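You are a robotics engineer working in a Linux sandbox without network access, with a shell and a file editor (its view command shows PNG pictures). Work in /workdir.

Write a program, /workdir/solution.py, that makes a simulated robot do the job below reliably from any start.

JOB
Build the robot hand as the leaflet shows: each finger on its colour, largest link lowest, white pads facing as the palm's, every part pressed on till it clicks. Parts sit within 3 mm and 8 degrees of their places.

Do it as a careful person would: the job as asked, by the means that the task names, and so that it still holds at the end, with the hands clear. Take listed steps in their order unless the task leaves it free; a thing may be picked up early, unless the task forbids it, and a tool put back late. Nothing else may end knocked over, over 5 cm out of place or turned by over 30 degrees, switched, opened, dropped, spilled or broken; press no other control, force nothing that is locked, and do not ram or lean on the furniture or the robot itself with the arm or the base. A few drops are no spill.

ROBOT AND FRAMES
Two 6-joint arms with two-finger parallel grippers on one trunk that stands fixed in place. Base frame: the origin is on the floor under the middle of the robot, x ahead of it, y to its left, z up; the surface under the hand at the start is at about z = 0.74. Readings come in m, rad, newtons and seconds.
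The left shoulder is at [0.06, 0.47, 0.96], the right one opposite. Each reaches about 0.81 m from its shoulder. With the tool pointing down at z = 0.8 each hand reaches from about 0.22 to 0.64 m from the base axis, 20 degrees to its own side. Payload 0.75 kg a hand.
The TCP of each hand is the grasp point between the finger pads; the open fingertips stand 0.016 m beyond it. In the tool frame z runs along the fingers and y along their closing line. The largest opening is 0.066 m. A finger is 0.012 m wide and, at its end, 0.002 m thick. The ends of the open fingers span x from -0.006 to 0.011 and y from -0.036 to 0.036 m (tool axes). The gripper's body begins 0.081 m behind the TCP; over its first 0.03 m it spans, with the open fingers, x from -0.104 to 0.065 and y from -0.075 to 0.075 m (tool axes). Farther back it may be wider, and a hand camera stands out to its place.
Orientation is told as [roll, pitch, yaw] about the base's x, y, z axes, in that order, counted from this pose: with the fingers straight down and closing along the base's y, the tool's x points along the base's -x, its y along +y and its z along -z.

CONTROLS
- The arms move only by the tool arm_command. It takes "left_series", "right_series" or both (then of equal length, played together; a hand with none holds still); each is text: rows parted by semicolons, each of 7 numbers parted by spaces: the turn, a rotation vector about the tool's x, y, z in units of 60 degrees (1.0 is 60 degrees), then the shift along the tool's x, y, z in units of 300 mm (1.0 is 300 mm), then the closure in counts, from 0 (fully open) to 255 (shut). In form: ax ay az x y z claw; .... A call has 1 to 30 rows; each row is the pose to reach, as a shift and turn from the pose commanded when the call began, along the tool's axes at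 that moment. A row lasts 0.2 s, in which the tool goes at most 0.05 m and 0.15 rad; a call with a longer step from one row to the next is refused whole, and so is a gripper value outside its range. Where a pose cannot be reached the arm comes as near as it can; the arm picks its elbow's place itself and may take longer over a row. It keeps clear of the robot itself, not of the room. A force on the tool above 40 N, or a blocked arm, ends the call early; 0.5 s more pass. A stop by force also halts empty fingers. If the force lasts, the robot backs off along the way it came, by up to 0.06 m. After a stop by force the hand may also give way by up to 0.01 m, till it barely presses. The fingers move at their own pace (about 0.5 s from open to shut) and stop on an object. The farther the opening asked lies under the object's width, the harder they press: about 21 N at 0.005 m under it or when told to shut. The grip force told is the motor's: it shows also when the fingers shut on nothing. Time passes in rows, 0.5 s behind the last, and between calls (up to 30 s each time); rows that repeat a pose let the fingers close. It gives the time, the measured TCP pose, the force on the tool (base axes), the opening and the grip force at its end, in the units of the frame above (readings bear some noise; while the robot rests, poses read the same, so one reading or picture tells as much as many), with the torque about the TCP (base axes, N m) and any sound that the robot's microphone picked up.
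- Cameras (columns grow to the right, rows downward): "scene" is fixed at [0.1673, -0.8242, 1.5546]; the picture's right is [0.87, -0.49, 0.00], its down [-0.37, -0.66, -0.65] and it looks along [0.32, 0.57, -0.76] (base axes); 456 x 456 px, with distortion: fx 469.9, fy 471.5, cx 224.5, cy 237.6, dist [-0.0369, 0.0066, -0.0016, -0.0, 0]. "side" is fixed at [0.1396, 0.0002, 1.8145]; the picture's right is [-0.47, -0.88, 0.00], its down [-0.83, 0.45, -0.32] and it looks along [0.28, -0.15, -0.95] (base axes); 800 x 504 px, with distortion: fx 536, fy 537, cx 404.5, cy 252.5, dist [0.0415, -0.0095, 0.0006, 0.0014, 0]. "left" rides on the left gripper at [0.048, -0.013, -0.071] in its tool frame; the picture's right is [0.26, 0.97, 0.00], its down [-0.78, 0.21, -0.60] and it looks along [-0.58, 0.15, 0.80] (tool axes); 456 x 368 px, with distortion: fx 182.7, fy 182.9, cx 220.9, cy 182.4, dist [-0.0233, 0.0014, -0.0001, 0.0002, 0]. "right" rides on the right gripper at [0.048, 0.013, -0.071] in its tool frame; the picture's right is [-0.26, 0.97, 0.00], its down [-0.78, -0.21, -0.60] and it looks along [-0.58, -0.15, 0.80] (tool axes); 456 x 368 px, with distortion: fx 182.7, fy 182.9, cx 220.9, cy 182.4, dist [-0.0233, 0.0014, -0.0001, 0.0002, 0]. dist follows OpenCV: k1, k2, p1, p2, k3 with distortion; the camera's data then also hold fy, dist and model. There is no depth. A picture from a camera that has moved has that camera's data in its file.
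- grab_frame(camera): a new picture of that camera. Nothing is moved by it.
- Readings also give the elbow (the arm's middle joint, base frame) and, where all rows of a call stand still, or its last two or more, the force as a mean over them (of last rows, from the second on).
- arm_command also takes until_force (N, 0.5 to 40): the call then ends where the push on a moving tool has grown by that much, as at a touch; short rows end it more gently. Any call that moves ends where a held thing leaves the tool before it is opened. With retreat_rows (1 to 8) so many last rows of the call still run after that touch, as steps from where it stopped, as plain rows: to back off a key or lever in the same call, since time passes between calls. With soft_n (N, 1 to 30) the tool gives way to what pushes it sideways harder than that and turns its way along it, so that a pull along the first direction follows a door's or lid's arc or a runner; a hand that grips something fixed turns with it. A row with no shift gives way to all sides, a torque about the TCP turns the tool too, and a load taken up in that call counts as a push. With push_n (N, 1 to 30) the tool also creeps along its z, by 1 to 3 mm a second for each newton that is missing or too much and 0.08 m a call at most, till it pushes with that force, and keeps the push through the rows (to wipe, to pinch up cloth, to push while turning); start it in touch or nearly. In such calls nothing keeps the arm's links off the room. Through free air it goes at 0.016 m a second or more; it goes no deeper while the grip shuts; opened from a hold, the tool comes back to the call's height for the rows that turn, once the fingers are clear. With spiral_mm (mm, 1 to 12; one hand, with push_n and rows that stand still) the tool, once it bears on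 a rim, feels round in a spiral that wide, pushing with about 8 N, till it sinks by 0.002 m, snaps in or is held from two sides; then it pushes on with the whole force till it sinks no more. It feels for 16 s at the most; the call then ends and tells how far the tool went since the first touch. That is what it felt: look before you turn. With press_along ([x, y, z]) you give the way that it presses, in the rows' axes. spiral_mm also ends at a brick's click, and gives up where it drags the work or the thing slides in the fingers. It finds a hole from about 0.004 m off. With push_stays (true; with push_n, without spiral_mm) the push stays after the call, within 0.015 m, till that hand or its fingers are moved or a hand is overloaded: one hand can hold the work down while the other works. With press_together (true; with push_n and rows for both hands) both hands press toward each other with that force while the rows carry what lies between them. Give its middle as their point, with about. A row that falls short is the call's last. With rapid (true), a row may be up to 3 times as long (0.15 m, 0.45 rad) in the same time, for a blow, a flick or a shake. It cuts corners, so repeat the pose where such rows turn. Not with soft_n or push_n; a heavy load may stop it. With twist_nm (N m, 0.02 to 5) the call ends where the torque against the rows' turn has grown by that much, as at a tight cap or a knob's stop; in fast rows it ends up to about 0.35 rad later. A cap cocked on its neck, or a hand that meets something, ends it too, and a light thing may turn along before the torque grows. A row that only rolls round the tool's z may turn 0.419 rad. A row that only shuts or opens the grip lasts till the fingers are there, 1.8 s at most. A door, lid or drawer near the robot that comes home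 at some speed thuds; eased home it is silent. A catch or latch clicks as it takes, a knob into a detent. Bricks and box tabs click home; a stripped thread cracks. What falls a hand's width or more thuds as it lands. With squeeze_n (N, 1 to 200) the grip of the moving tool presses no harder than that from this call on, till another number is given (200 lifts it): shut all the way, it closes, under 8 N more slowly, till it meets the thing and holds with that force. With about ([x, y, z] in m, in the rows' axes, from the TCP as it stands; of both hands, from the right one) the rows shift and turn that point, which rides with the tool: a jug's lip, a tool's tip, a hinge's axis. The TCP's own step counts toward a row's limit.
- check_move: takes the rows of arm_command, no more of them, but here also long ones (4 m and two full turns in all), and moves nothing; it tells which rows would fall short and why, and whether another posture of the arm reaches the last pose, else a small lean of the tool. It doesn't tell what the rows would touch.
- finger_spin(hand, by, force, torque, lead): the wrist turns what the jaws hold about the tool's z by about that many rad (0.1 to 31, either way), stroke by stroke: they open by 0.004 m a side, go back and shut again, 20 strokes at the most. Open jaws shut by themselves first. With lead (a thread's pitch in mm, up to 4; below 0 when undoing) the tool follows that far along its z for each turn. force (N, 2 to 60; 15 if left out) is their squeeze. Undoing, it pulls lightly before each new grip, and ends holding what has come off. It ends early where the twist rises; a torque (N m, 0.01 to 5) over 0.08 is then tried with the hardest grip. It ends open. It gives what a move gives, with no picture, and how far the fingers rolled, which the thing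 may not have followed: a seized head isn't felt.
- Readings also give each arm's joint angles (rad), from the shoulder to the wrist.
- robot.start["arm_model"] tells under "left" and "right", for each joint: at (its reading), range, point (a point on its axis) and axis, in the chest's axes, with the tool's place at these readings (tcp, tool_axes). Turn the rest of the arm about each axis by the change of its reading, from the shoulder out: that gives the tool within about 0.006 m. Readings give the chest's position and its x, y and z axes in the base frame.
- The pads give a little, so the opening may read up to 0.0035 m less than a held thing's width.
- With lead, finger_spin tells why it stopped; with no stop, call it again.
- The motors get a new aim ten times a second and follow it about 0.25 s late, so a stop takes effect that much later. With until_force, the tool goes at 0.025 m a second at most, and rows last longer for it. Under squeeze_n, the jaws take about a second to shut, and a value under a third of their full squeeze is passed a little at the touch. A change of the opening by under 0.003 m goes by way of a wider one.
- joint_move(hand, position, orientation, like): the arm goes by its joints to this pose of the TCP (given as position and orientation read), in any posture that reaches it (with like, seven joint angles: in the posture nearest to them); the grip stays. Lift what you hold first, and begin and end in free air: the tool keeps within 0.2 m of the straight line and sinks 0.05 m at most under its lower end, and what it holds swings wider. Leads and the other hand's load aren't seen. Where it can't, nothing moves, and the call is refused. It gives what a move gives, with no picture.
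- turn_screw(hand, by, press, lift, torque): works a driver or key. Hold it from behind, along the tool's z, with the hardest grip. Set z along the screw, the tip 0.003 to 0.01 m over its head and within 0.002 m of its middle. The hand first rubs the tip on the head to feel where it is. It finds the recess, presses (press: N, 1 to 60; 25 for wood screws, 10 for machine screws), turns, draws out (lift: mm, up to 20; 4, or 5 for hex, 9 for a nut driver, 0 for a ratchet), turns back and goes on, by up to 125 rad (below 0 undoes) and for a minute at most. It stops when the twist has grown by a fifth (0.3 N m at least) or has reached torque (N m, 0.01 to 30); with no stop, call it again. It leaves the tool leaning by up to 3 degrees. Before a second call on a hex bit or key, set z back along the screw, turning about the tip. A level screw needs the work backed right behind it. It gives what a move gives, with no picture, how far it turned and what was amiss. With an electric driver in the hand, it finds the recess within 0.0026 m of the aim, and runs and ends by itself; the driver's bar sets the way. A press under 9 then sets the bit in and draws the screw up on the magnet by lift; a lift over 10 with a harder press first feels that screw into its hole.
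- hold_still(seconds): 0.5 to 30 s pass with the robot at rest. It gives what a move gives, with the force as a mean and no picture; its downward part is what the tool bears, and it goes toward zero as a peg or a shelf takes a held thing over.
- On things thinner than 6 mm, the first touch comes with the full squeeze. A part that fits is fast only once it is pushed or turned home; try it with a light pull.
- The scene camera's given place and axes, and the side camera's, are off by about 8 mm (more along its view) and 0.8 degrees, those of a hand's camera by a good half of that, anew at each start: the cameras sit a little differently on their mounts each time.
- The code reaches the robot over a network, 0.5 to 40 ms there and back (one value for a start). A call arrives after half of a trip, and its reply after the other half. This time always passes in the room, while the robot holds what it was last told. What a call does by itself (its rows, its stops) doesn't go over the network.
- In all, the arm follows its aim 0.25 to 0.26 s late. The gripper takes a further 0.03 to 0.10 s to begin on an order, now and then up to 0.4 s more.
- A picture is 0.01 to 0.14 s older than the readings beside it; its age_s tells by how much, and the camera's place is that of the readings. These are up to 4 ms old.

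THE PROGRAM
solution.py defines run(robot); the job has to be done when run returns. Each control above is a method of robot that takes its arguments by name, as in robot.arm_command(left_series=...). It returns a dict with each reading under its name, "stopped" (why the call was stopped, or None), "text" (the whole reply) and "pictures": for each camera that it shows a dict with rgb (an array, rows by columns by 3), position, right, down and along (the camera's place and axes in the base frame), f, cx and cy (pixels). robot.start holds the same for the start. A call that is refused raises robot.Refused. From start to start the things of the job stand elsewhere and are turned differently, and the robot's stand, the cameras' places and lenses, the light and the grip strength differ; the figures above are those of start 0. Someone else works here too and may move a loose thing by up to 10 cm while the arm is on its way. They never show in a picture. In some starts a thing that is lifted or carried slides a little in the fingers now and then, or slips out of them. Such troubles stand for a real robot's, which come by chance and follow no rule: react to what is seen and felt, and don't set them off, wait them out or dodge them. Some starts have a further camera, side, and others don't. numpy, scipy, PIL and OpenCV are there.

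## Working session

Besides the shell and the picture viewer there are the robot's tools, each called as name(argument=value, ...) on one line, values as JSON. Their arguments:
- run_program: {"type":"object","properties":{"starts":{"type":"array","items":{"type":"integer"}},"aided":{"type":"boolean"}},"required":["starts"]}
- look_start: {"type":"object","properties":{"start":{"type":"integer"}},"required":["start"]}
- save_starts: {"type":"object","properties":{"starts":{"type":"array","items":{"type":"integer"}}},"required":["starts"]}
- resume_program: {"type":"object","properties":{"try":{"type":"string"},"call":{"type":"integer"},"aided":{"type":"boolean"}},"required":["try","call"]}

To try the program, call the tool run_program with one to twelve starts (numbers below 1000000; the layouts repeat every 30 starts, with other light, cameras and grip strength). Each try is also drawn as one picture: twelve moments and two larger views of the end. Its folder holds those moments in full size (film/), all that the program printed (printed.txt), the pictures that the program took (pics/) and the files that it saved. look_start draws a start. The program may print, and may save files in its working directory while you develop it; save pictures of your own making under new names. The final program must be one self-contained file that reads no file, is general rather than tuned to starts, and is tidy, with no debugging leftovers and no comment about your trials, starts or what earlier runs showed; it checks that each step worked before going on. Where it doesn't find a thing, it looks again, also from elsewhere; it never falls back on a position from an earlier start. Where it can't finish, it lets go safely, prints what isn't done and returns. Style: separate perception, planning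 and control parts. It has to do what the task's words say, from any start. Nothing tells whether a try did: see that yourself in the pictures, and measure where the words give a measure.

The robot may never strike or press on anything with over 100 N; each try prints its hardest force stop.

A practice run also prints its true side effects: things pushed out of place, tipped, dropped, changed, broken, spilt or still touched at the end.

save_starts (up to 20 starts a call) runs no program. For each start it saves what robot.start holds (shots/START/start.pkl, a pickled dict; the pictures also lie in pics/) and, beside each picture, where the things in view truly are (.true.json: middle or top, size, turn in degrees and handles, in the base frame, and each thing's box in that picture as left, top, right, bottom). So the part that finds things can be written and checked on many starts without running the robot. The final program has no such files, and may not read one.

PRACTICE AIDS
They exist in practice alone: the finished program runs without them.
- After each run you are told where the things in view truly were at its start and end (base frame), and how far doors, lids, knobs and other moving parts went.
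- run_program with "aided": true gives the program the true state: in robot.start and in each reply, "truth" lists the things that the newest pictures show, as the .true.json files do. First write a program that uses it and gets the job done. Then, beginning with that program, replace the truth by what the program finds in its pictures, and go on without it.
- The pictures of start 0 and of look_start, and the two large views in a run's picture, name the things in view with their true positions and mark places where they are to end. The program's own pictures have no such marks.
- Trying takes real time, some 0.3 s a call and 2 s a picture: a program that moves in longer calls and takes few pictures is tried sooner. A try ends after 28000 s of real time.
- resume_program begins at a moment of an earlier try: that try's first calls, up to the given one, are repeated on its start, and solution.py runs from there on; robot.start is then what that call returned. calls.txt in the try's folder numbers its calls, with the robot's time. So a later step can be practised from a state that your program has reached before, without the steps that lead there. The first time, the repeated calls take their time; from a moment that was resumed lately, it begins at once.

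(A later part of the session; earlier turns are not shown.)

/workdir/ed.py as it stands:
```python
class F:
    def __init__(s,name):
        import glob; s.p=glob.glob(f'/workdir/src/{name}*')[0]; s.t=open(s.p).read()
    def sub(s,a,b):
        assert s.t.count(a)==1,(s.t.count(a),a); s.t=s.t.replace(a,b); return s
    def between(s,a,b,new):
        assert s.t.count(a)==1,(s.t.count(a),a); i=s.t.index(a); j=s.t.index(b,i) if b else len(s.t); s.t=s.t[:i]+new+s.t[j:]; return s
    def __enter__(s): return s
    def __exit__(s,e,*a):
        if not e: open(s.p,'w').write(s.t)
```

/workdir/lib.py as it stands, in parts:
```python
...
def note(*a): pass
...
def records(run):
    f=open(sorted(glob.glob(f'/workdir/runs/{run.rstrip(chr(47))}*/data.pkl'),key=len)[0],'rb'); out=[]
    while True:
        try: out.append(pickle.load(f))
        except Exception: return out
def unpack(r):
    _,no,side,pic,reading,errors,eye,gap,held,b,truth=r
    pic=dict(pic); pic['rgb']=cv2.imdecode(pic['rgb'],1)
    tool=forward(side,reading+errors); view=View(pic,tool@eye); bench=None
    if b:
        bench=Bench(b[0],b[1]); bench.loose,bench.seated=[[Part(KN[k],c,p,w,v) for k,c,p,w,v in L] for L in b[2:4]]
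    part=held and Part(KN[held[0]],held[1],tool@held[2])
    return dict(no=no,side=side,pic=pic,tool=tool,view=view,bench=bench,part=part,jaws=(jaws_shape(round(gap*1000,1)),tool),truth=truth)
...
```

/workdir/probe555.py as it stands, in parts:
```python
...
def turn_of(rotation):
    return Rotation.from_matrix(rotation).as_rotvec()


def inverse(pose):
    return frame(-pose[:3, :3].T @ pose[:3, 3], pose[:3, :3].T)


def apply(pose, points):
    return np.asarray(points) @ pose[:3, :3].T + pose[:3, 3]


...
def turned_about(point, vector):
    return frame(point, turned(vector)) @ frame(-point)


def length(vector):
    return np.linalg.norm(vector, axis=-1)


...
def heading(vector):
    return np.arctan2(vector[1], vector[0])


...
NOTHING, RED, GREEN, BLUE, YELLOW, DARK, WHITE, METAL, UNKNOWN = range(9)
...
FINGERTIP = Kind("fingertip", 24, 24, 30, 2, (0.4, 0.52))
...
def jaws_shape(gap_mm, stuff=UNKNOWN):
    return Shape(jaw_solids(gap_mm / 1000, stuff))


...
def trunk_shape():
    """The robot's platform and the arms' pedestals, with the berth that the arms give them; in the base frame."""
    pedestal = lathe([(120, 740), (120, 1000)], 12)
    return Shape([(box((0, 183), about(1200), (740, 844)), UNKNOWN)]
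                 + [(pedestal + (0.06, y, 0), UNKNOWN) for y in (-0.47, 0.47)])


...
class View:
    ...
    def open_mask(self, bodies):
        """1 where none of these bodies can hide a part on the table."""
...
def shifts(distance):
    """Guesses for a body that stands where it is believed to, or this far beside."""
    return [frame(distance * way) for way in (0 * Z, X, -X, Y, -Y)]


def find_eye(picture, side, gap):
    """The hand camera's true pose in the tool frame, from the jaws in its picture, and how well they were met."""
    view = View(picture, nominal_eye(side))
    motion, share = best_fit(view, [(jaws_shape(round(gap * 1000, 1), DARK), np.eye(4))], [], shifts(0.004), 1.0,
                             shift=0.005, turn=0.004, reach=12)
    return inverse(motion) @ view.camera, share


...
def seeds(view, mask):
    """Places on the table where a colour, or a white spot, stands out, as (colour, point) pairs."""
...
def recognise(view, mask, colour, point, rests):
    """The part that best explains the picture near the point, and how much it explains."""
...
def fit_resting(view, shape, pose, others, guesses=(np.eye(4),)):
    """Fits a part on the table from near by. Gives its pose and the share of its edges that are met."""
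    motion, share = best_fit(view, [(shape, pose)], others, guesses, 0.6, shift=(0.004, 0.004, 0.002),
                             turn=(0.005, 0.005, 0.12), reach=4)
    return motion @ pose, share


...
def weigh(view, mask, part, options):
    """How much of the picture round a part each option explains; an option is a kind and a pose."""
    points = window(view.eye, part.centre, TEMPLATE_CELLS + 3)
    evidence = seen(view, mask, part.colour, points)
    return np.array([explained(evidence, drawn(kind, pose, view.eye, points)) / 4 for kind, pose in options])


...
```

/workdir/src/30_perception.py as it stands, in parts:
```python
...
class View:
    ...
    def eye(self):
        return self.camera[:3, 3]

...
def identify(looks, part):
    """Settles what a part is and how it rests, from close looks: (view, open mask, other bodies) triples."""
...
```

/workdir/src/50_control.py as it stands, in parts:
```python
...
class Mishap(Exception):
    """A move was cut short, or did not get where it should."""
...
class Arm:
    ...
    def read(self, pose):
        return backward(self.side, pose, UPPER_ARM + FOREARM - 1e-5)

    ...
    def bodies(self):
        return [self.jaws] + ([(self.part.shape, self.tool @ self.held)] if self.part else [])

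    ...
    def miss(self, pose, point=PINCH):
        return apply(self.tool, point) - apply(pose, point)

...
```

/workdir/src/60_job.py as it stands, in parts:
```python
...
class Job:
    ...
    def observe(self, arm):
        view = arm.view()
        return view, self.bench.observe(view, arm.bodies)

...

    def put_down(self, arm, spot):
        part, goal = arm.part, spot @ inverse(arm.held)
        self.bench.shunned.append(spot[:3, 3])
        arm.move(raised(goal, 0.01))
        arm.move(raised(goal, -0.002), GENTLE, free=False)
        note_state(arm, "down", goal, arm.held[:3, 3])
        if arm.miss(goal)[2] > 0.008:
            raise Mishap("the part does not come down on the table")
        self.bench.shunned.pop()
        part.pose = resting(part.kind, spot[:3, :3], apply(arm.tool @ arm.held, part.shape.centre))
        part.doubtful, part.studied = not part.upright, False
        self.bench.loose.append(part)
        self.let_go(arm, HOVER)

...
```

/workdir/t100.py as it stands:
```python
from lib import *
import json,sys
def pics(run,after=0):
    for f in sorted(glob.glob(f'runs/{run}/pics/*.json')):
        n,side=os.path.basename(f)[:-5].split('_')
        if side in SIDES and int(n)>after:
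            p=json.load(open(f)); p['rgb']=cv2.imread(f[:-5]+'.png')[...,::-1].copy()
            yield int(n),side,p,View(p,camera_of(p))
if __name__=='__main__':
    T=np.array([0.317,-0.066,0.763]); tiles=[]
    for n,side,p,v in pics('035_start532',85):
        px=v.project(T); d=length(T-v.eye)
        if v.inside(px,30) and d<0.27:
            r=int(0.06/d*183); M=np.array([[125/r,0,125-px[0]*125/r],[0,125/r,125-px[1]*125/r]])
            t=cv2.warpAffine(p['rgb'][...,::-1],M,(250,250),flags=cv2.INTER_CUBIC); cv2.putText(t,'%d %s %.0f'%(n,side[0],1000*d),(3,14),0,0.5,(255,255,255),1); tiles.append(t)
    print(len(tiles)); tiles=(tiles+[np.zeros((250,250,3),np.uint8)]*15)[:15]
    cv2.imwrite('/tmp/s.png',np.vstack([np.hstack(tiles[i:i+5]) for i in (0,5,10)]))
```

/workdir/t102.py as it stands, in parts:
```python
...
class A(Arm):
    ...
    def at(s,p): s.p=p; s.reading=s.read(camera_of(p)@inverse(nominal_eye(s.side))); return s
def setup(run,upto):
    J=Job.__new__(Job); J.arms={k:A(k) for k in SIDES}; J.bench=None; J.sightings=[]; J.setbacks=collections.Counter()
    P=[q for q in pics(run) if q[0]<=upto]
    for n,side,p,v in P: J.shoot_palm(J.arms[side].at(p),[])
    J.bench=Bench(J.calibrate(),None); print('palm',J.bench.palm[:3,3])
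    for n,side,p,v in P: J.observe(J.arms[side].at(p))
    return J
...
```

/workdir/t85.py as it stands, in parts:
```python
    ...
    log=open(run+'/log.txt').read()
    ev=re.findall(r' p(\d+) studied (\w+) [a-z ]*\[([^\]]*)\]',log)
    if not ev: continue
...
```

View /tmp/rec560.png

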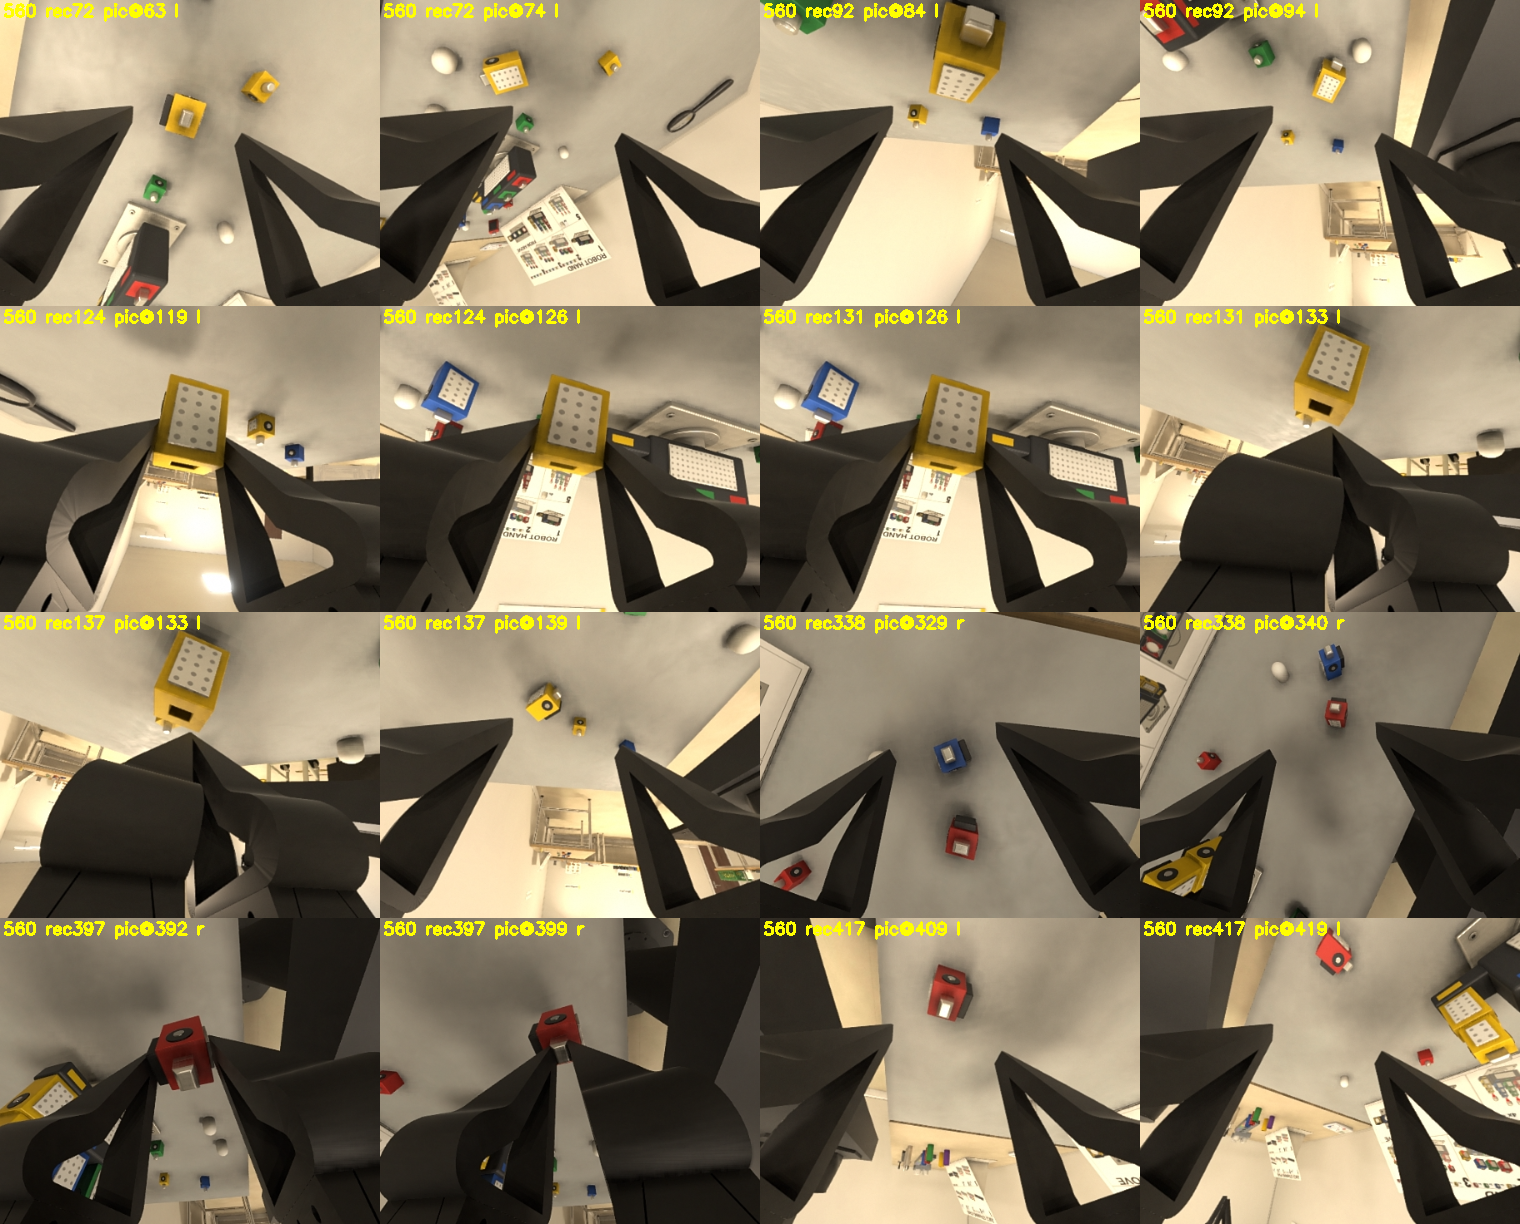

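View /tmp/rec56x.png

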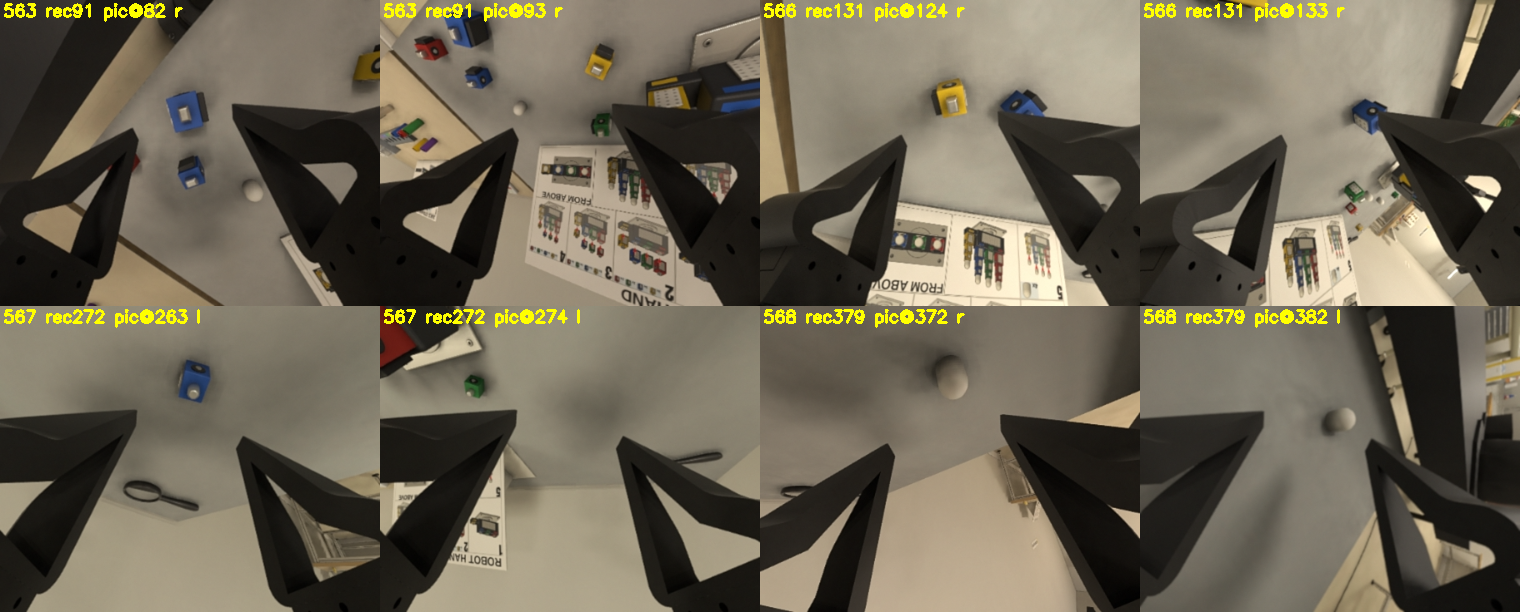

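```bash
cd /workdir && python - <<'EOF'
import cv2,glob,numpy as np,os
r='048_start560'
C=[l.split() for l in open(f'runs/{r}/calls.txt') if l.strip()]
P=sorted(f for f in glob.glob(f'runs/{r}/pics/*.png') if not os.path.basename(f).startswith('000'))
G=[int(c[0]) for c in C if c[-1]=='grab_frame']
T=[]
for g,p in zip(G,P):
    if 74<=g<=119:
        t=cv2.resize(cv2.imread(p),(300,242)); cv2.putText(t,f'@{g} {os.path.basename(p)[:5]}',(3,16),0,0.55,(0,255,255),2); T.append(t)
print(len(T)); T+=[0*T[0]]*(-len(T)%5)
cv2.imwrite('/tmp/s560.png',np.vstack([np.hstack(T[i:i+5]) for i in range(0,len(T),5)]))
EOF
grep -n "^def identify" -B40 -A62 src/30_perception.py
```

```text
16
491-    points = window(view.eye, part.centre, TEMPLATE_CELLS)
492-    return likeness(seen(view, mask, part.colour, points), drawn(part.kind, part.pose, view.eye, points)) < 0.35
493-
494-
495-def quarter_turned(pose, quarters):
496-    return pose @ frame(rotation=turned(Z * quarters * np.pi / 2))
497-
498-
499-def fit_resting(view, shape, pose, others, guesses=(np.eye(4),)):
500-    """Fits a part on the table from near by. Gives its pose and the share of its edges that are met."""
501-    motion, share = best_fit(view, [(shape, pose)], others, guesses, 0.6, shift=(0.004, 0.004, 0.002),
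502-                             turn=(0.005, 0.005, 0.12), reach=4)
503-    return motion @ pose, share
504-
505-
506-def is_there(view, part, others):
507-    """Whether the view shows the part's outline where it should be."""
508-    return fit_resting(view, *part.body, others, shifts(0.005))[1] > 0.75
509-
510-
511-def weigh(view, mask, part, options):
512-    """How much of the picture round a part each option explains; an option is a kind and a pose."""
513-    points = window(view.eye, part.centre, TEMPLATE_CELLS + 3)
514-    evidence = seen(view, mask, part.colour, points)
515-    return np.array([explained(evidence, drawn(kind, pose, view.eye, points)) / 4 for kind, pose in options])
516-
517-
518-def examine(view, mask, part, others):
519-    """Fits a part from near by, in the quarter turn that all looks so far speak for. Gives the share of edges met."""
520-    fits = [fit_resting(view, part.shape, part.pose, others, shifts(0.005))]
521-    if part.upright and part.kind is not FINGERTIP:
522-        fits += [fit_resting(view, part.shape, quarter_turned(fits[0][0], turn), others) for turn in (1, 2, 3)]
523-        gains = weigh(view, mask, part, [(part.kind, pose) for pose, _ in fits])
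524-        note("examine", str(part), part.votes, gains - gains.max(), np.array([100 * f[1] for f in fits]))
525-        votes = np.maximum(part.votes, -50) + np.maximum(gains - gains.max(), -40)
526-        fits, part.votes = fits[votes.argmax():], np.roll(votes - votes.max(), -votes.argmax())
527-    part.pose, share = fits[0]
528-    return share
529-
530-
531:def identify(looks, part):
532-    """Settles what a part is and how it rests, from close looks: (view, open mask, other bodies) triples."""
533-    options = [part] + [recognise(view, mask, part.colour, part.centre, [rest])[1]
534-                        for view, mask, _ in looks for rest in rests_of(part.colour)]
535-    gains, shares = np.zeros((2, len(options)))
536-    for view, mask, others in looks:
537-        poses, its_shares = zip(*[fit_resting(view, *option.body, others, shifts(0.004)) for option in options])
538-        fits = [(option.kind, pose) for option, pose in zip(options, poses)]
539-        gains, shares = gains + weigh(view, mask, part, fits), shares + its_shares
540-    note("identify", [o.kind.name[:2] for o in options], gains, 50 * shares)
541-    part.kind, part.pose = fits[(gains * shares ** (2 if part.kind is FINGERTIP else 1)).argmax()]
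542-    part.votes, part.doubtful, part.studied = np.zeros(4), False, True
543-    for view, mask, others in looks:
544-        examine(view, mask, part, others)
545-
546-
547-# ---- The part in the hand --------------------------------------------------------------------------------------------
548-
549-SHRINK = 0.001      # so much farther off than it is does a held link seem, for its rounded edges
550-
551-
552-def slides(tool, pose):
553-    """Ways in which a held part may have shifted since it had this pose, the smallest first."""
554-    pinch, y, z = apply(tool, PINCH), tool[:3, 1], tool[:3, 2]
555-    face = max([*pose[:3, :3].T, *-pose[:3, :3].T], key=lambda normal: normal @ y)
556-    squared = turned_about(pinch, np.cross(face, y))
557-    down = unit(y[2] * y - Z + 1e-6 * z)
558-    ways = sorted(itertools.product((0, 1, -1), (0, 1, -1, 2, 3)), key=length)
559-    return [np.eye(4)] + [frame(0.006 * (aside * np.cross(down, y) + sunk * down)) @ squared for aside, sunk in ways]
560-
561-
562-def find_in_hand(view, jaws, body, others, askew):
563-    """The pose of the part between the jaws, and the share of its edges that are met.
564-
565-    A swing about the closing line shows but faintly, so it is believed only if it meets clearly more edges.
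566-    """
567-    def fitted(guesses, swing):
568-        return best_fit(view, [body], [jaws] + others, guesses, 0.75, shift=(0.003, 0.0007, 0.003),
569-                        turn=(wobble, swing, wobble), reach=6, axes=tool[:3, :3], pivot=apply(tool, PINCH))
570-
571-    (shape, pose), tool, wobble = body, jaws[1], 0.1 if askew else 0.02
572-    motion, share = unswung, _ = fitted(slides(tool, pose), 0.03)
573-    for swing in (0, 0.25, -0.25, 0.5, -0.5):
574-        if share < 0.9:
575-            guess = turned_about(apply(unswung @ pose, shape.centre), swing * tool[:3, 1]) @ unswung
576-            swung, its_share = fitted([fitted([guess], 0.3)[0]], 0.3)
577-            if its_share > share + (0.1 if motion is unswung else 0.02):
578-                motion, share = swung, its_share
579-    shrink = SHRINK if shape.stuff[0] in COLOURS else 0
580-    return frame(shrink * unit(view.eye - apply(pose, shape.centre))) @ motion @ pose, share
```

View /tmp/s560.png

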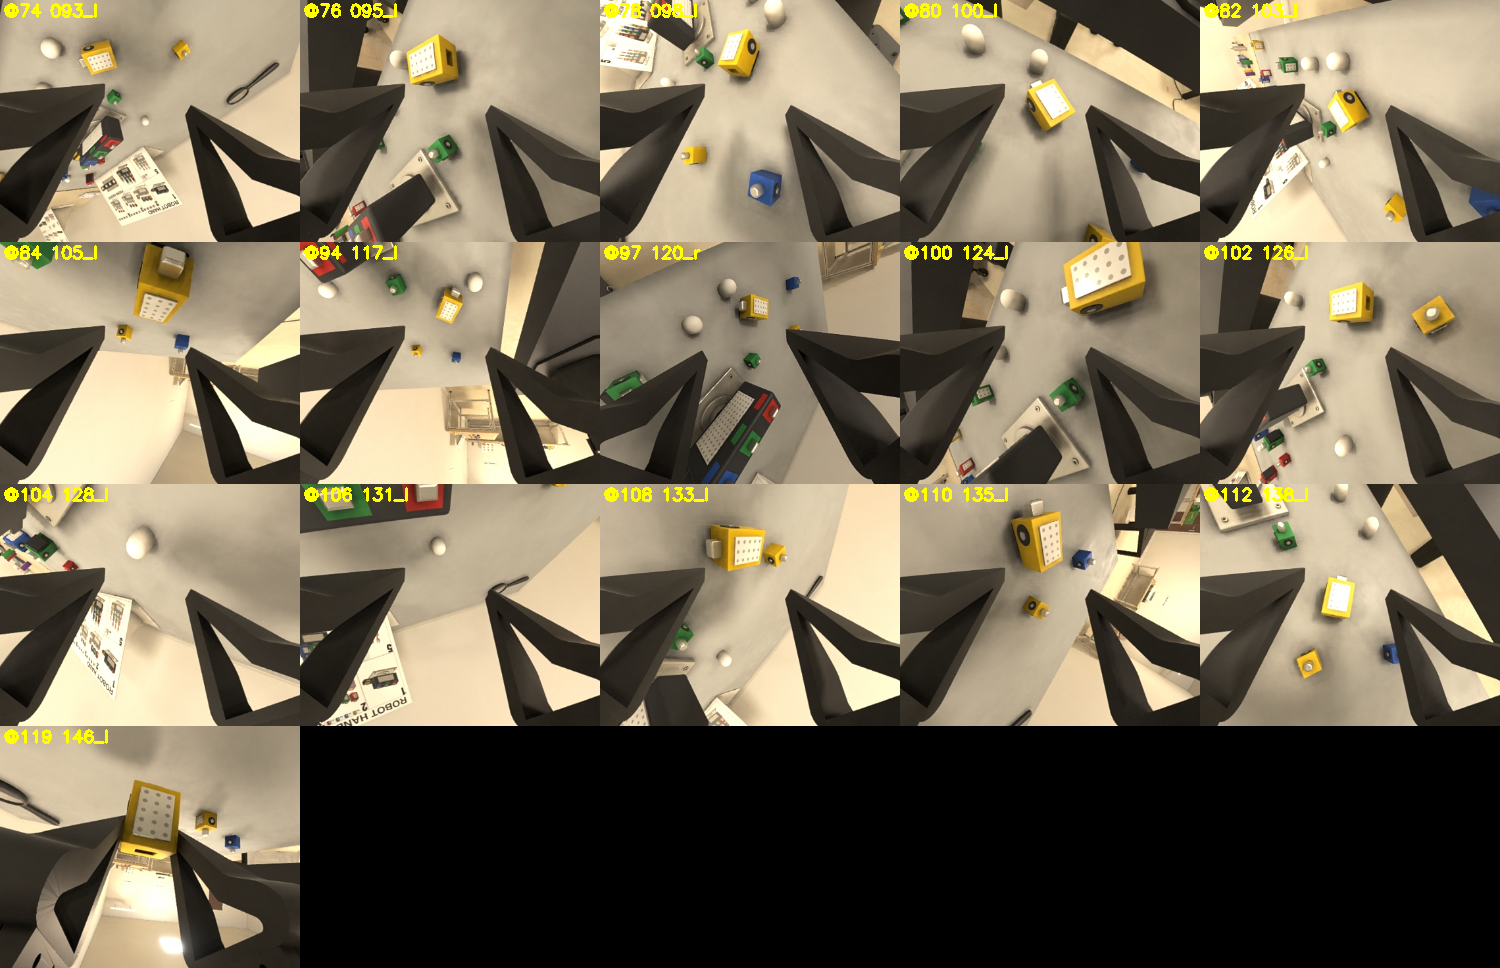

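```bash
cd /workdir; sed -n '/^TEMPLATE_CELLS\|^def window/,/^def free_share/p' src/30_perception.py | head -150; sed -n '/^class View/,/^def /p' src/30_perception.py | head -90
```

```text
def window(eye, point, cells):
    """A square of points round this one, four to a cell, that faces the eye and stands upright in its sight."""
    along = unit(point - eye)
    across = unit(np.cross(along, Z) - 1e-9 * Y)
    steps = (np.arange(4 * cells + 2) - 2 * cells - 0.5) * CELL / 2
    return point + steps[None, :, None] * across + steps[:, None, None] * np.cross(along, across)


def to_cells(image):
    return cv2.resize(image.astype(np.float32), None, fx=0.5, fy=0.5, interpolation=cv2.INTER_AREA)


def drawn(kind, pose, eye, points):
    """How a part would look in a window. For each point: paint, grey less the table's, and nearness to the part."""
    shape, rays = part_shape(kind, RED), unit(points - eye).reshape(-1, 3)
    centre = apply(pose, shape.centre)
    depth, stuff = shape.cast(pose, eye, rays)
    look = np.zeros((len(rays), 3), np.float32)
    if centre[2] < TABLE + 0.035:
        ground = eye + rays * (TABLE - eye[2]) / np.minimum(rays[:, 2:], -0.05)
        look[:, 1] = -0.38 * np.exp(-(length((ground - centre)[:, :2]) / (kind.width / 1000)) ** 2)
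    hit = stuff > 0
    surface = eye + rays[hit] * depth[hit, None]
    up = shape.normals(apply(inverse(pose), surface)) @ pose[2, :3]
    if kind is FINGERTIP:
        look[hit, 1] = 0.4 * up + 24 * (surface[:, 2] - centre[2]) - 0.24
    else:
        shades = np.array([SHADES.get(made_of, SHADES[RED]) for made_of in range(UNKNOWN)])
        flank, top = shades[stuff[hit]].swapaxes(0, 1)
        look[hit, :2] = flank + up[:, None] * (top - flank) - (0, 1)
    look[hit, 2] = 1
    look = look.reshape(points.shape)
    look[..., 2] = cv2.dilate(look[..., 2], cv2.getStructuringElement(cv2.MORPH_ELLIPSE, (19, 19)))
    return cv2.GaussianBlur(look, (0, 0), 4 * length(centre - eye))


def seen(view, mask, colour, points):
    """What the picture has in a window. For each point: paint, grey less the table's, and how much it counts."""
    pixels = view.project(points).astype(np.float32)
    image, weight = sample(view.image, pixels, cv2.INTER_CUBIC), sample(mask, pixels)
    foreign = sum(sample(view.shares[other], pixels) for other in COLOURS if other != colour)
    plain = weight * sample(view.shares[WHITE], pixels) > 0.8
    image /= np.percentile(image[plain].mean(1), 65) if plain.sum() > 200 else 1
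    if colour == WHITE:
        return np.dstack([0.6 * foreign, (image.mean(2) - 1) * (1 - foreign), weight])
    amounts = image @ np.linalg.pinv([PAINTS[colour], np.ones(3)]) - (0, 1)
    return np.dstack([amounts * (1 - foreign[..., None]), weight * (1 - 0.7 * foreign)])


def explained(evidence, look):
    """By how much a look brings down the squared error of the evidence."""
    return (evidence[..., 2:] * look[..., :2] * (2 * evidence[..., :2] - look[..., :2])).sum()


def likeness(evidence, look):
    """How alike evidence and look are round the part, a slope of the light apart: 1 at best."""
    root = np.sqrt(evidence[..., 2] * look[..., 2]).reshape(-1, 1)
    slopes = np.column_stack([np.ones(len(root)), np.indices(look.shape[:2]).reshape(2, -1).T]) * root
    both = np.dstack([evidence[..., :2], look[..., :2]]).reshape(-1, 4) * root
    found, due = np.split(both - slopes @ np.linalg.lstsq(slopes, both, rcond=None)[0], 2, axis=1)
    spread = max(np.sqrt((found ** 2).sum() * (due ** 2).sum()), 0.7 * (due ** 2).sum(), 1e-9)
    return (found * due).sum() / spread * np.sqrt((root ** 2).sum() / look[..., 2].sum())


@functools.cache
def templates(kind, rest, slope_step, range_step):
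    """A resting part as drawn for each turn step, seen along x and downward at this slope and range."""
    along = np.sin(slope_step * SLOPE_STEP) * X - np.cos(slope_step * SLOPE_STEP) * Z
    point = Z * (TABLE + SIGHT_HEIGHT)
    eye = point - along * np.exp(range_step * RANGE_STEP)
    looks = []
    for step in range(1 if kind is FINGERTIP and rest == 0 else TURN_STEPS):
        rotation = turned(Z * step * 2 * np.pi / TURN_STEPS) @ RESTS[rest]
        height = apply(resting(kind, rotation, point), part_shape(kind, RED).centre)[2]
        pose = resting(kind, rotation, point + along * (height - point[2]) / along[2])
        looks.append(to_cells(drawn(kind, pose, eye, window(eye, point, TEMPLATE_CELLS))))
    return np.array(looks, np.float16).reshape(len(looks), -1, 3)


def seeds(view, mask):
    """Places on the table where a colour, or a white spot, stands out, as (colour, point) pairs."""
    cell = 0.004
    steps = np.arange(-SIGHT_RANGE, SIGHT_RANGE, cell, dtype=np.float32)
    points = np.dstack([*np.meshgrid(steps + view.eye[0], steps + view.eye[1]),
                        np.full((len(steps),) * 2, TABLE + SIGHT_HEIGHT)])
    pixels, sight = view.project(points).astype(np.float32), points - view.eye
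    distance = length(sight)
    usable = (sample(mask, pixels) > 0.9) & (distance < SIGHT_RANGE) & (sight[..., 2] < -0.4 * distance)

    def blurred(image, width):
        return cv2.GaussianBlur(image, (0, 0), width / cell)

    maps = {colour: blurred(sample(view.shares[colour] * mask, pixels), 0.009) - 0.15 for colour in COLOURS}
    light = sample(view.light, pixels)
    grey = usable * sample(view.shares[WHITE], pixels) + 1e-6
    around = blurred(light * grey, 0.018) / blurred(grey, 0.018)
    maps[WHITE] = blurred(grey * (light / (around + 1e-6) - 1), 0.005) - 0.06
    return [(colour, point) for colour, peaks in maps.items()
            for point in points[usable & (peaks > 0) & (peaks == cv2.dilate(peaks, np.ones((5, 5))))]]


def rests_of(colour):
    return range(FINGERTIP.rests if colour == WHITE else len(RESTS))


def recognise(view, mask, colour, point, rests):
    """The part that best explains the picture near the point, and how much it explains."""
    cells = to_cells(seen(view, mask, colour, window(view.eye, point, TEMPLATE_CELLS + SHIFT_CELLS)))
    size = 2 * TEMPLATE_CELLS + 1
    shifted = np.lib.stride_tricks.sliding_window_view(cells, (size, size), (0, 1))
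    shifted = np.moveaxis(shifted, 2, 0).reshape(3, -1, size * size)
    paint, grey = shifted[:2] * shifted[2]
    sight = point - view.eye
    slope, distance = round(np.arccos(-unit(sight)[2]) / SLOPE_STEP), round(np.log(length(sight)) / RANGE_STEP)
    found = []
    for kind in [FINGERTIP] if colour == WHITE else LINKS:
        for rest in (rest for rest in rests if rest < kind.rests):
            looks = templates(kind, rest, slope, distance).astype(np.float32)
            its_paint, its_grey = looks[..., :2].T.copy()
            gains = 2 * (paint @ its_paint + grey @ its_grey) - shifted[2] @ (its_paint ** 2 + its_grey ** 2)
            gains *= 1 if rest == 0 else LYING_ODDS
            shift, step = np.unravel_index(gains.argmax(), gains.shape)
            found.append((gains.max(), kind, rest, shift, step, looks[step], gains.max(0)))
    gain, kind, rest, shift, step, look, by_turn = max(found, key=lambda match: match[0])
    rotation = turned(Z * (heading(sight) + step * 2 * np.pi / TURN_STEPS)) @ RESTS[rest]
    height = apply(resting(kind, rotation, point), part_shape(kind, RED).centre)[2]
    aim = to_cells(window(view.eye, point, SHIFT_CELLS)).reshape(-1, 3)[shift]
    part = Part(kind, colour, resting(kind, rotation, view.at_height(unit(aim - view.eye), height)))
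    part.weight = likeness(*[cells.reshape(size, size, 3) for cells in (shifted[:, shift].T, look)])
    if kind is not FINGERTIP and rest == 0:
        part.votes = np.roll(by_turn, 1 - step).reshape(4, -1)[:, :3].max(1) - gain
    return gain, part


def free_share(view, mask, part):
class View:
    """A white-balanced picture with its camera.

    shares tells how much of each pixel is of each stuff. Edges are sought in the signals, which are about linear in
    the light: signal 0 is the brightness, signals 1 to 4 are the colours.
    """

    def __init__(self, picture, camera):
        self.camera = camera
        self.focal = np.array([picture["f"], picture.get("fy", picture["f"])])
        self.middle = np.array([picture["cx"], picture["cy"]])
        self.distortion = np.array(picture.get("dist", np.zeros(5)), float)
        image = picture["rgb"].astype(np.float32)
        plain = image[::3, ::3].reshape(-1, 3)
        plain = plain[(plain.min(1) > 45) & (plain.max(1) < 245)]
        image /= np.median(plain / plain.mean(1, keepdims=True), 0) * np.median(plain.mean(1))
        chroma = image @ CHROMA.T
        self.image, self.light, self.size = image, image.mean(2), np.array(image.shape[1::-1])
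        self.signals = [image ** GAMMA @ weights for weights in (np.full(3, 1 / 3, np.float32), *CHROMA)]
        strength = np.clip((chroma.max(2) / np.maximum(image.max(2), 0.25) - 0.22) / 0.2, 0, 1)
        self.shares = {colour: strength * (chroma.argmax(2) == colour - 1) for colour in COLOURS}
        self.shares[DARK] = (1 - strength) * np.clip((0.62 - self.light) / 0.25, 0, 1)
        self.shares[WHITE] = 1 - strength - self.shares[DARK]

    @property
    def eye(self):
        return self.camera[:3, 3]

    def project(self, points):
        """Pixels of points in the base frame; points behind or far beside the camera land outside the picture."""
        local = (points - self.eye) @ self.camera[:3, :3]
        depth = np.maximum(local[..., 2], np.maximum(length(local[..., :2]) / 2.2, 1e-9))
        x, y = local[..., 0] / depth, local[..., 1] / depth
        k1, k2, p1, p2, k3 = self.distortion
        r = x * x + y * y
        gain = 1 + r * (k1 + r * (k2 + r * k3))
        bent = [x * gain + 2 * p1 * x * y + p2 * (r + 2 * x * x), y * gain + p1 * (r + 2 * y * y) + 2 * p2 * x * y]
        return np.stack(bent, -1) * self.focal + self.middle

    def rays(self, pixels):
        matrix = np.array([[self.focal[0], 0, self.middle[0]], [0, self.focal[1], self.middle[1]], [0, 0, 1]])
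        flat = cv2.undistortPoints(np.asarray(pixels, float).reshape(-1, 1, 2), matrix, self.distortion).reshape(-1, 2)
        return unit(np.column_stack([flat, np.ones(len(flat))])) @ self.camera[:3, :3].T

    def inside(self, pixels, margin=1):
        return ((pixels >= margin) & (pixels <= self.size - 1 - margin)).all(-1)

    def at_height(self, rays, height):
        return self.eye + rays * ((height - self.eye[2]) / np.minimum(rays[..., 2:], -0.05))

    def open_mask(self, bodies):
        """1 where none of these bodies can hide a part on the table."""
        columns, rows = np.meshgrid(*[np.arange(1.5, n, 4) for n in self.size])
        rays = self.rays(np.dstack([columns, rows]))
        distance, stuff = cast(bodies, self.eye, rays)
        hides = (stuff == UNKNOWN) | (self.eye[2] + rays[:, 2] * np.minimum(distance, 9) > TABLE + 0.02) & (stuff > 0)
        mask = cv2.resize(1 - hides.reshape(rows.shape).astype(np.float32), None, fx=4, fy=4)
        return (mask[:self.size[1], :self.size[0]] > 0.9).astype(np.float32)


def sample(image, pixels, mode=cv2.INTER_LINEAR):
```

```bash
cd /workdir; md5sum solution.py backup/final_e.py; diff -rq src backup/src_final_e; grep -n "^SHADES" -A4 src/30_perception.py; grep -n "def camera_of" -A5 lib.py src/*.py; grep -l "identify" t*.py; ls runs | tail -3
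```

```text
7a58acecf82e8d29668c242a014735aa  solution.py
7a58acecf82e8d29668c242a014735aa  backup/final_e.py
331:SHADES = {RED: ((0.53, 0.07), (0.9, 0.12)), DARK: ((0.02, 0.27), (0.04, 0.36)), WHITE: ((0, 0.74), (0.05, 1.0)),
332-          METAL: ((0.22, 0.45), (0, 1.3))}
333-
334-
335-def window(eye, point, cells):
lib.py:27:def camera_of(picture):
lib.py-28-    axes = np.column_stack([picture["right"], picture["down"], picture["along"]])
lib.py-29-    return frame(picture["position"], Rotation.from_matrix(axes).as_matrix())
t102.py
048_start566
048_start567
048_start568
```

```bash
cd /workdir && cat > t112.py <<'EOF'
from t100 import *
np.set_printoptions(linewidth=200,suppress=True,precision=2)
for n,side,p,v in pics('048_start560',92):
    if n>138: break
    jaws=(jaws_shape(66),v.camera@inverse(find_eye(p,side,0.066)[0]))
    mask=v.open_mask([jaws])
    S=[q for c,q in seeds(v,mask) if c==YELLOW and length(q[:2]-(0.37,0.36))<0.06]
    if not S: continue
    q=min(S,key=lambda q:length(q[:2]-(0.37,0.36)))
    out=[]
    for rest in range(7):
        g,part=recognise(v,mask,YELLOW,q,[rest])
        if rest==4: lying=part
        out.append('%s%.0f'%(part.kind.name[0],g))
    opts=[lying.pose,turned_about(lying.centre,Z*np.pi)@lying.pose]
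    fits=[fit_resting(v,lying.shape,o,[jaws],shifts(0.006)) for o in opts]
    g=weigh(v,mask,lying,[(lying.kind,f[0]) for f in fits])
    print(n,side,q[:2].round(3),out,[(round(np.degrees(heading(f[0][:3,2]))),round(f[1],2),round(float(x))) for f,x in zip(fits,g)])
EOF
OMP_NUM_THREADS=1 python t112.py; cat t102.py | head -50
```

```text
95 left [0.33 0.33] ['l297', 'l221', 'l209', 'l212', 'k330', 'k240', 'l230'] [(-127, np.float64(0.93), 517), (53, np.float64(0.52), 355)]
98 left [0.33 0.34] ['l364', 'l346', 'l333', 'k368', 'k500', 'l342', 'l360'] [(-126, np.float64(0.72), 636), (54, np.float64(0.24), 243)]
100 left [0.34 0.32] ['l118', 's99', 's99', 's101', 'k201', 'l86', 'l96'] [(53, np.float64(0.76), 291), (-127, np.float64(0.31), 24)]
103 left [0.33 0.34] ['l358', 'l322', 'l348', 'k347', 'k495', 'k353', 'l353'] [(-126, np.float64(0.85), 593), (55, np.float64(0.31), 245)]
120 right [0.32 0.36] ['k52', 's5', 'l34', 'k95', 'k146', 'k306', 'k117'] [(56, np.float64(0.41), 211), (-120, np.float64(0.31), 68)]
124 left [0.37 0.36] ['l161', 's107', 's105', 's111', 'k295', 'k137', 'l101'] [(-127, np.float64(0.95), 384), (52, np.float64(0.38), 30)]
126 left [0.34 0.36] ['s-127', 's-72', 's-99', 'l-113', 's-70', 'k5', 'l-120'] [(143, np.float64(0.43), -72), (-38, np.float64(0.4), -221)]
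133 left [0.36 0.37] ['k282', 'l194', 'l202', 'k202', 'k378', 'l221', 'l196'] [(-127, np.float64(0.97), 468), (53, np.float64(0.35), 198)]
135 left [0.38 0.38] ['l304', 'l264', 'l261', 'l248', 'k400', 'k295', 'l291'] [(51, np.float64(0.77), 522), (-129, np.float64(0.44), 287)]
138 left [0.35 0.36] ['s-129', 's-91', 's-114', 'l-167', 's-90', 'k56', 'l-197'] [(140, np.float64(0.58), -127), (-37, np.float64(0.54), -174)]
# the program's perception on the saved pictures of an unaided try
from t100 import *
import time
class A(Arm):
    def __init__(s,side):
        s.side=side; s.errors,s.eye=np.zeros(6),nominal_eye(side); s.mount,s.mount_share=s.eye,0.; s.gap=OPEN_GAP; s.part=None; s.reading=PARKED[side]
    def picture(s): return s.p
    def at(s,p): s.p=p; s.reading=s.read(camera_of(p)@inverse(nominal_eye(s.side))); return s
def setup(run,upto):
    J=Job.__new__(Job); J.arms={k:A(k) for k in SIDES}; J.bench=None; J.sightings=[]; J.setbacks=collections.Counter()
    P=[q for q in pics(run) if q[0]<=upto]
    for n,side,p,v in P: J.shoot_palm(J.arms[side].at(p),[])
    J.bench=Bench(J.calibrate(),None); print('palm',J.bench.palm[:3,3])
    for n,side,p,v in P: J.observe(J.arms[side].at(p))
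    return J
if __name__=='__main__':
    np.set_printoptions(precision=1,suppress=True,linewidth=200)
    run='035_start532'; J=setup(run,60); b=J.bench; b.tumbled=True; T=np.array([0.317,-0.066,0.763])
    b.loose=[p for p in b.loose if str(p)!='yellow knuckle']; looks={}
    for n,side,p,v in pics(run,96):
        if n>240 or not v.inside(v.project(T),10) or length(T-v.eye)>0.42: continue
        a=J.arms[side].at(p); view,mask=J.observe(a); looks[n]=(view,mask,a.jaws)
        print(n,'%.0f'%(1000*length(T-v.eye)),['%s %s t%.0f w%.0f'%(q,1000*q.centre,np.degrees(np.arccos(q.pose[2,2].clip(-1,1))),q.weight) for q in b.loose if length(q.centre-T)<0.06])
    k=min(b.loose,key=lambda q:length(q.centre-T))
    import lib; lib.note=lambda *a: print('  ',*a) if a[0]=='identify' else None
    for pair in ((230,233),(236,238),(162,164),(109,220)):
        identify([(*looks[n][:2],[looks[n][2]]+b.bodies(but=k)) for n in pair],k); print(pair,k,1000*k.centre,np.degrees(np.arccos(k.pose[2,2])))
    for i in range(4):
        t=time.time(); st=J.plan(k,YELLOW); print(st and (st.grasp.way[1:],st.final,st.cost,1000*st.target[:3,3],np.degrees(np.arccos(st.target[2,2]))),time.time()-t)
        if not st or st.final: break
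        k.pose=st.target
```

```bash
cd /workdir && cat > e6.py <<'EOF'
import sys; sys.path.append('/workdir')
from ed import F
with F('30') as f:
    f.between('''    gains, shares = np.zeros((2, len(options)))
''','''    part.kind, part.pose = fits[(gains * shares''','''    gains, shares = np.zeros((2, 2 * len(options)))
    for view, mask, others in looks:
        fits = [fit_resting(view, *option.body, others, shifts(0.004)) for option in options]
        fits += [fit_resting(view, option.shape, end_for_end(option.kind, pose), others)
                 for option, (pose, _) in zip(options, fits)]
        poses, its_shares = zip(*fits)
        fits = [(option.kind, pose) for option, pose in zip(2 * options, poses)]
        gains, shares = gains + weigh(view, mask, part, fits), shares + its_shares
    note("identify", [o.kind.name[:2] for o in options], gains, 50 * shares)
''')
    f.sub('''def fit_resting(view''','''def end_for_end(kind, pose):
    """The pose of a resting part after half a turn on the spot."""
    return turned_about(apply(pose, Z * kind.height / 2000), Z * np.pi) @ pose


def fit_resting(view''')
with F('60') as f:
    f.sub('''    def put_down(self, arm, spot):
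''','''    def put_down(self, arm, spot):
        """Sets the held part on the spot. If it bears too early at a second spot, it is left there to be looked at."""
''')
    f.sub('''        if arm.miss(goal)[2] > 0.008:
            raise Mishap("the part does not come''','''        if arm.miss(goal)[2] > 0.008 and not part.doubtful:
            part.doubtful = True
            raise Mishap("the part does not come''')
    f.sub('''part.doubtful, part.studied = not part.upright, False''','''part.doubtful, part.studied = part.doubtful or not part.upright, False''')
EOF
python e6.py; cat > t113.py <<'EOF'
from lib import *
import lib,re,sys,copy,time
np.set_printoptions(linewidth=200,suppress=True,precision=1)
src=open('backup/src_final_e/30_perception.py').read(); i=src.index('def identify'); j=src.index('# ---- The part in the hand')
exec(src[i:j].replace('def identify','def identify_old'),vars(lib)); identify_old=lib.identify_old
logs=sorted(glob.glob('runs/0[2-4]*/log.txt'))[::-1][int(sys.argv[1])::2]; t0=time.time()
for f in logs:
    nos=[int(m[1]) for m in re.finditer(r' p(\d+) studied',open(f).read())]
    names=re.findall(r' studied ([a-z ]+) \[([^\]]*)\]',open(f).read())
    if not nos or time.time()-t0>240: continue
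    R={r[1]:r for r in records(f.split('/')[1]) if r[0]=='pic'}
    for no,(name,c) in zip(nos,names):
        c=np.array(c.split(),float)/1000; U=[unpack(R[n]) for n in (no-1,no)]
        b=U[1]['bench']; part=min(b.loose,key=lambda p:length(p.centre-c))
        if length(part.centre-c)>0.03: continue
        looks=[(u['view'],u['view'].open_mask([u['jaws']]+b.fixtures+[(trunk_shape(),np.eye(4))]),[u['jaws']]+b.bodies(but=part)) for u in U]
        T=min((U[0]['truth'] or [])+(U[1]['truth'] or []),key=lambda t:length(t['centre']-c),default=None)
        if T is None or length(T['centre']-c)>0.03: continue
        A,B=copy.copy(part),copy.copy(part); identify_old(looks,A); t=time.time(); identify(looks,B); t=time.time()-t
        d=lambda p:'%s t%.0f h%.0f x%.0f off%.0f'%(p,np.degrees(np.arccos(p.pose[2,2].clip(-1,1))),np.degrees(heading(p.pose[:3,2])),np.degrees(heading(p.pose[:3,0])),1000*length(p.centre-T['centre']))
        ang=np.degrees(np.arccos((A.pose[:3,2]@B.pose[:3,2]).clip(-1,1)) if A.kind is FINGERTIP else length(turn_of(A.pose[:3,:3]@B.pose[:3,:3].T)))
        print('DIFF' if ang>15 or A.kind is not B.kind else 'same',f[5:17],no,'|',d(A),'|',d(B),'|',{k:v for k,v in T.items() if k in('name','tilt','turn','turn_deg','yaw')},'%.1fs'%t,flush=True)
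print(T)
EOF
(OMP_NUM_THREADS=1 python t113.py 0 > o1.txt 2>&1 &  OMP_NUM_THREADS=1 python t113.py 1 > o2.txt 2>&1; wait); cat o1.txt o2.txt | cut -c1-4 | sort | uniq -c; grep -h DIFF o1.txt o2.txt; tail -qn2 o1.txt o2.txt; grep -h same o1.txt o2.txt | grep -vc " t[0-9] "
```

```text
    119 same
      2 {'na
same 026_start347 61 | fingertip t0 h152 x-13 off6 | fingertip t0 h149 x167 off6 | {'name': 'fingertip', 'yaw': -169.0, 'tilt': 0} 0.7s
{'name': 'fingertip', 'centre': [0.571, -0.085, 0.755], 'size': [0.024, 0.024, 0.03], 'yaw': -169.0, 'tilt': 0, 'foot_top_z': [0.74, 0.77]}
same 026_start344 59 | yellow short link t0 h88 x-92 off1 | yellow short link t0 h88 x-92 off1 | {'name': 'yellow short link', 'yaw': -91.0, 'tilt': 0} 1.7s
{'name': 'yellow short link', 'centre': [0.305, -0.224, 0.758], 'size': [0.024, 0.024, 0.036], 'yaw': -91.0, 'tilt': 0, 'foot_top_z': [0.74, 0.776]}
21
```

```bash
cd /workdir && cat > t114.py <<'EOF'
from t102 import *
import lib,copy
np.set_printoptions(precision=0,suppress=True,linewidth=250)
src=open('backup/src_final_e/30_perception.py').read(); i=src.index('def identify'); j=src.index('# ---- The part in the hand')
exec(src[i:j].replace('def identify','def identify_old'),vars(lib))
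run='048_start560'; J=setup(run,60); b=J.bench; b.tumbled=True; T=np.array([0.36,0.35,0.763]); looks={}
b.loose=[p for p in b.loose if str(p)!='yellow knuckle']
d=lambda p:'%s t%.0f h%.0f %s'%(p,np.degrees(np.arccos(p.pose[2,2].clip(-1,1))),np.degrees(heading(p.pose[:3,2])),1000*p.centre)
last=None
for n,side,p,v in pics(run,92):
    if n>138: break
    a=J.arms[side].at(p); view,mask=J.observe(a); looks[n]=(view,mask,a.jaws)
    k=min(b.loose,key=lambda q:length(q.centre-T)); print(n,d(k),k.studied)
    if n in (98,103,126,135):
        L=[(*looks[m][:2],[looks[m][2]]+b.bodies(but=k)) for m in (last,n)]
        lib.note=lambda *a: print('     ',*a[2:]) if a[0]=='identify' else None
        B=copy.copy(k); lib.identify_old(L,k); identify(L,B); print('  old',d(k),'| new',d(B))
EOF
OMP_NUM_THREADS=1 python t114.py
```

```text
palm [0. 0. 1.]
93 yellow knuckle t90 h58 [327. 330. 760.] False
95 yellow knuckle t90 h-132 [320. 317. 760.] False
98 yellow knuckle t90 h-132 [319. 321. 760.] False
Traceback (most recent call last):
  File "/workdir/t114.py", line 15, in <module>
    L=[(*looks[m][:2],[looks[m][2]]+b.bodies(but=k)) for m in (last,n)]
         ~~~~~^^^
KeyError: None
```

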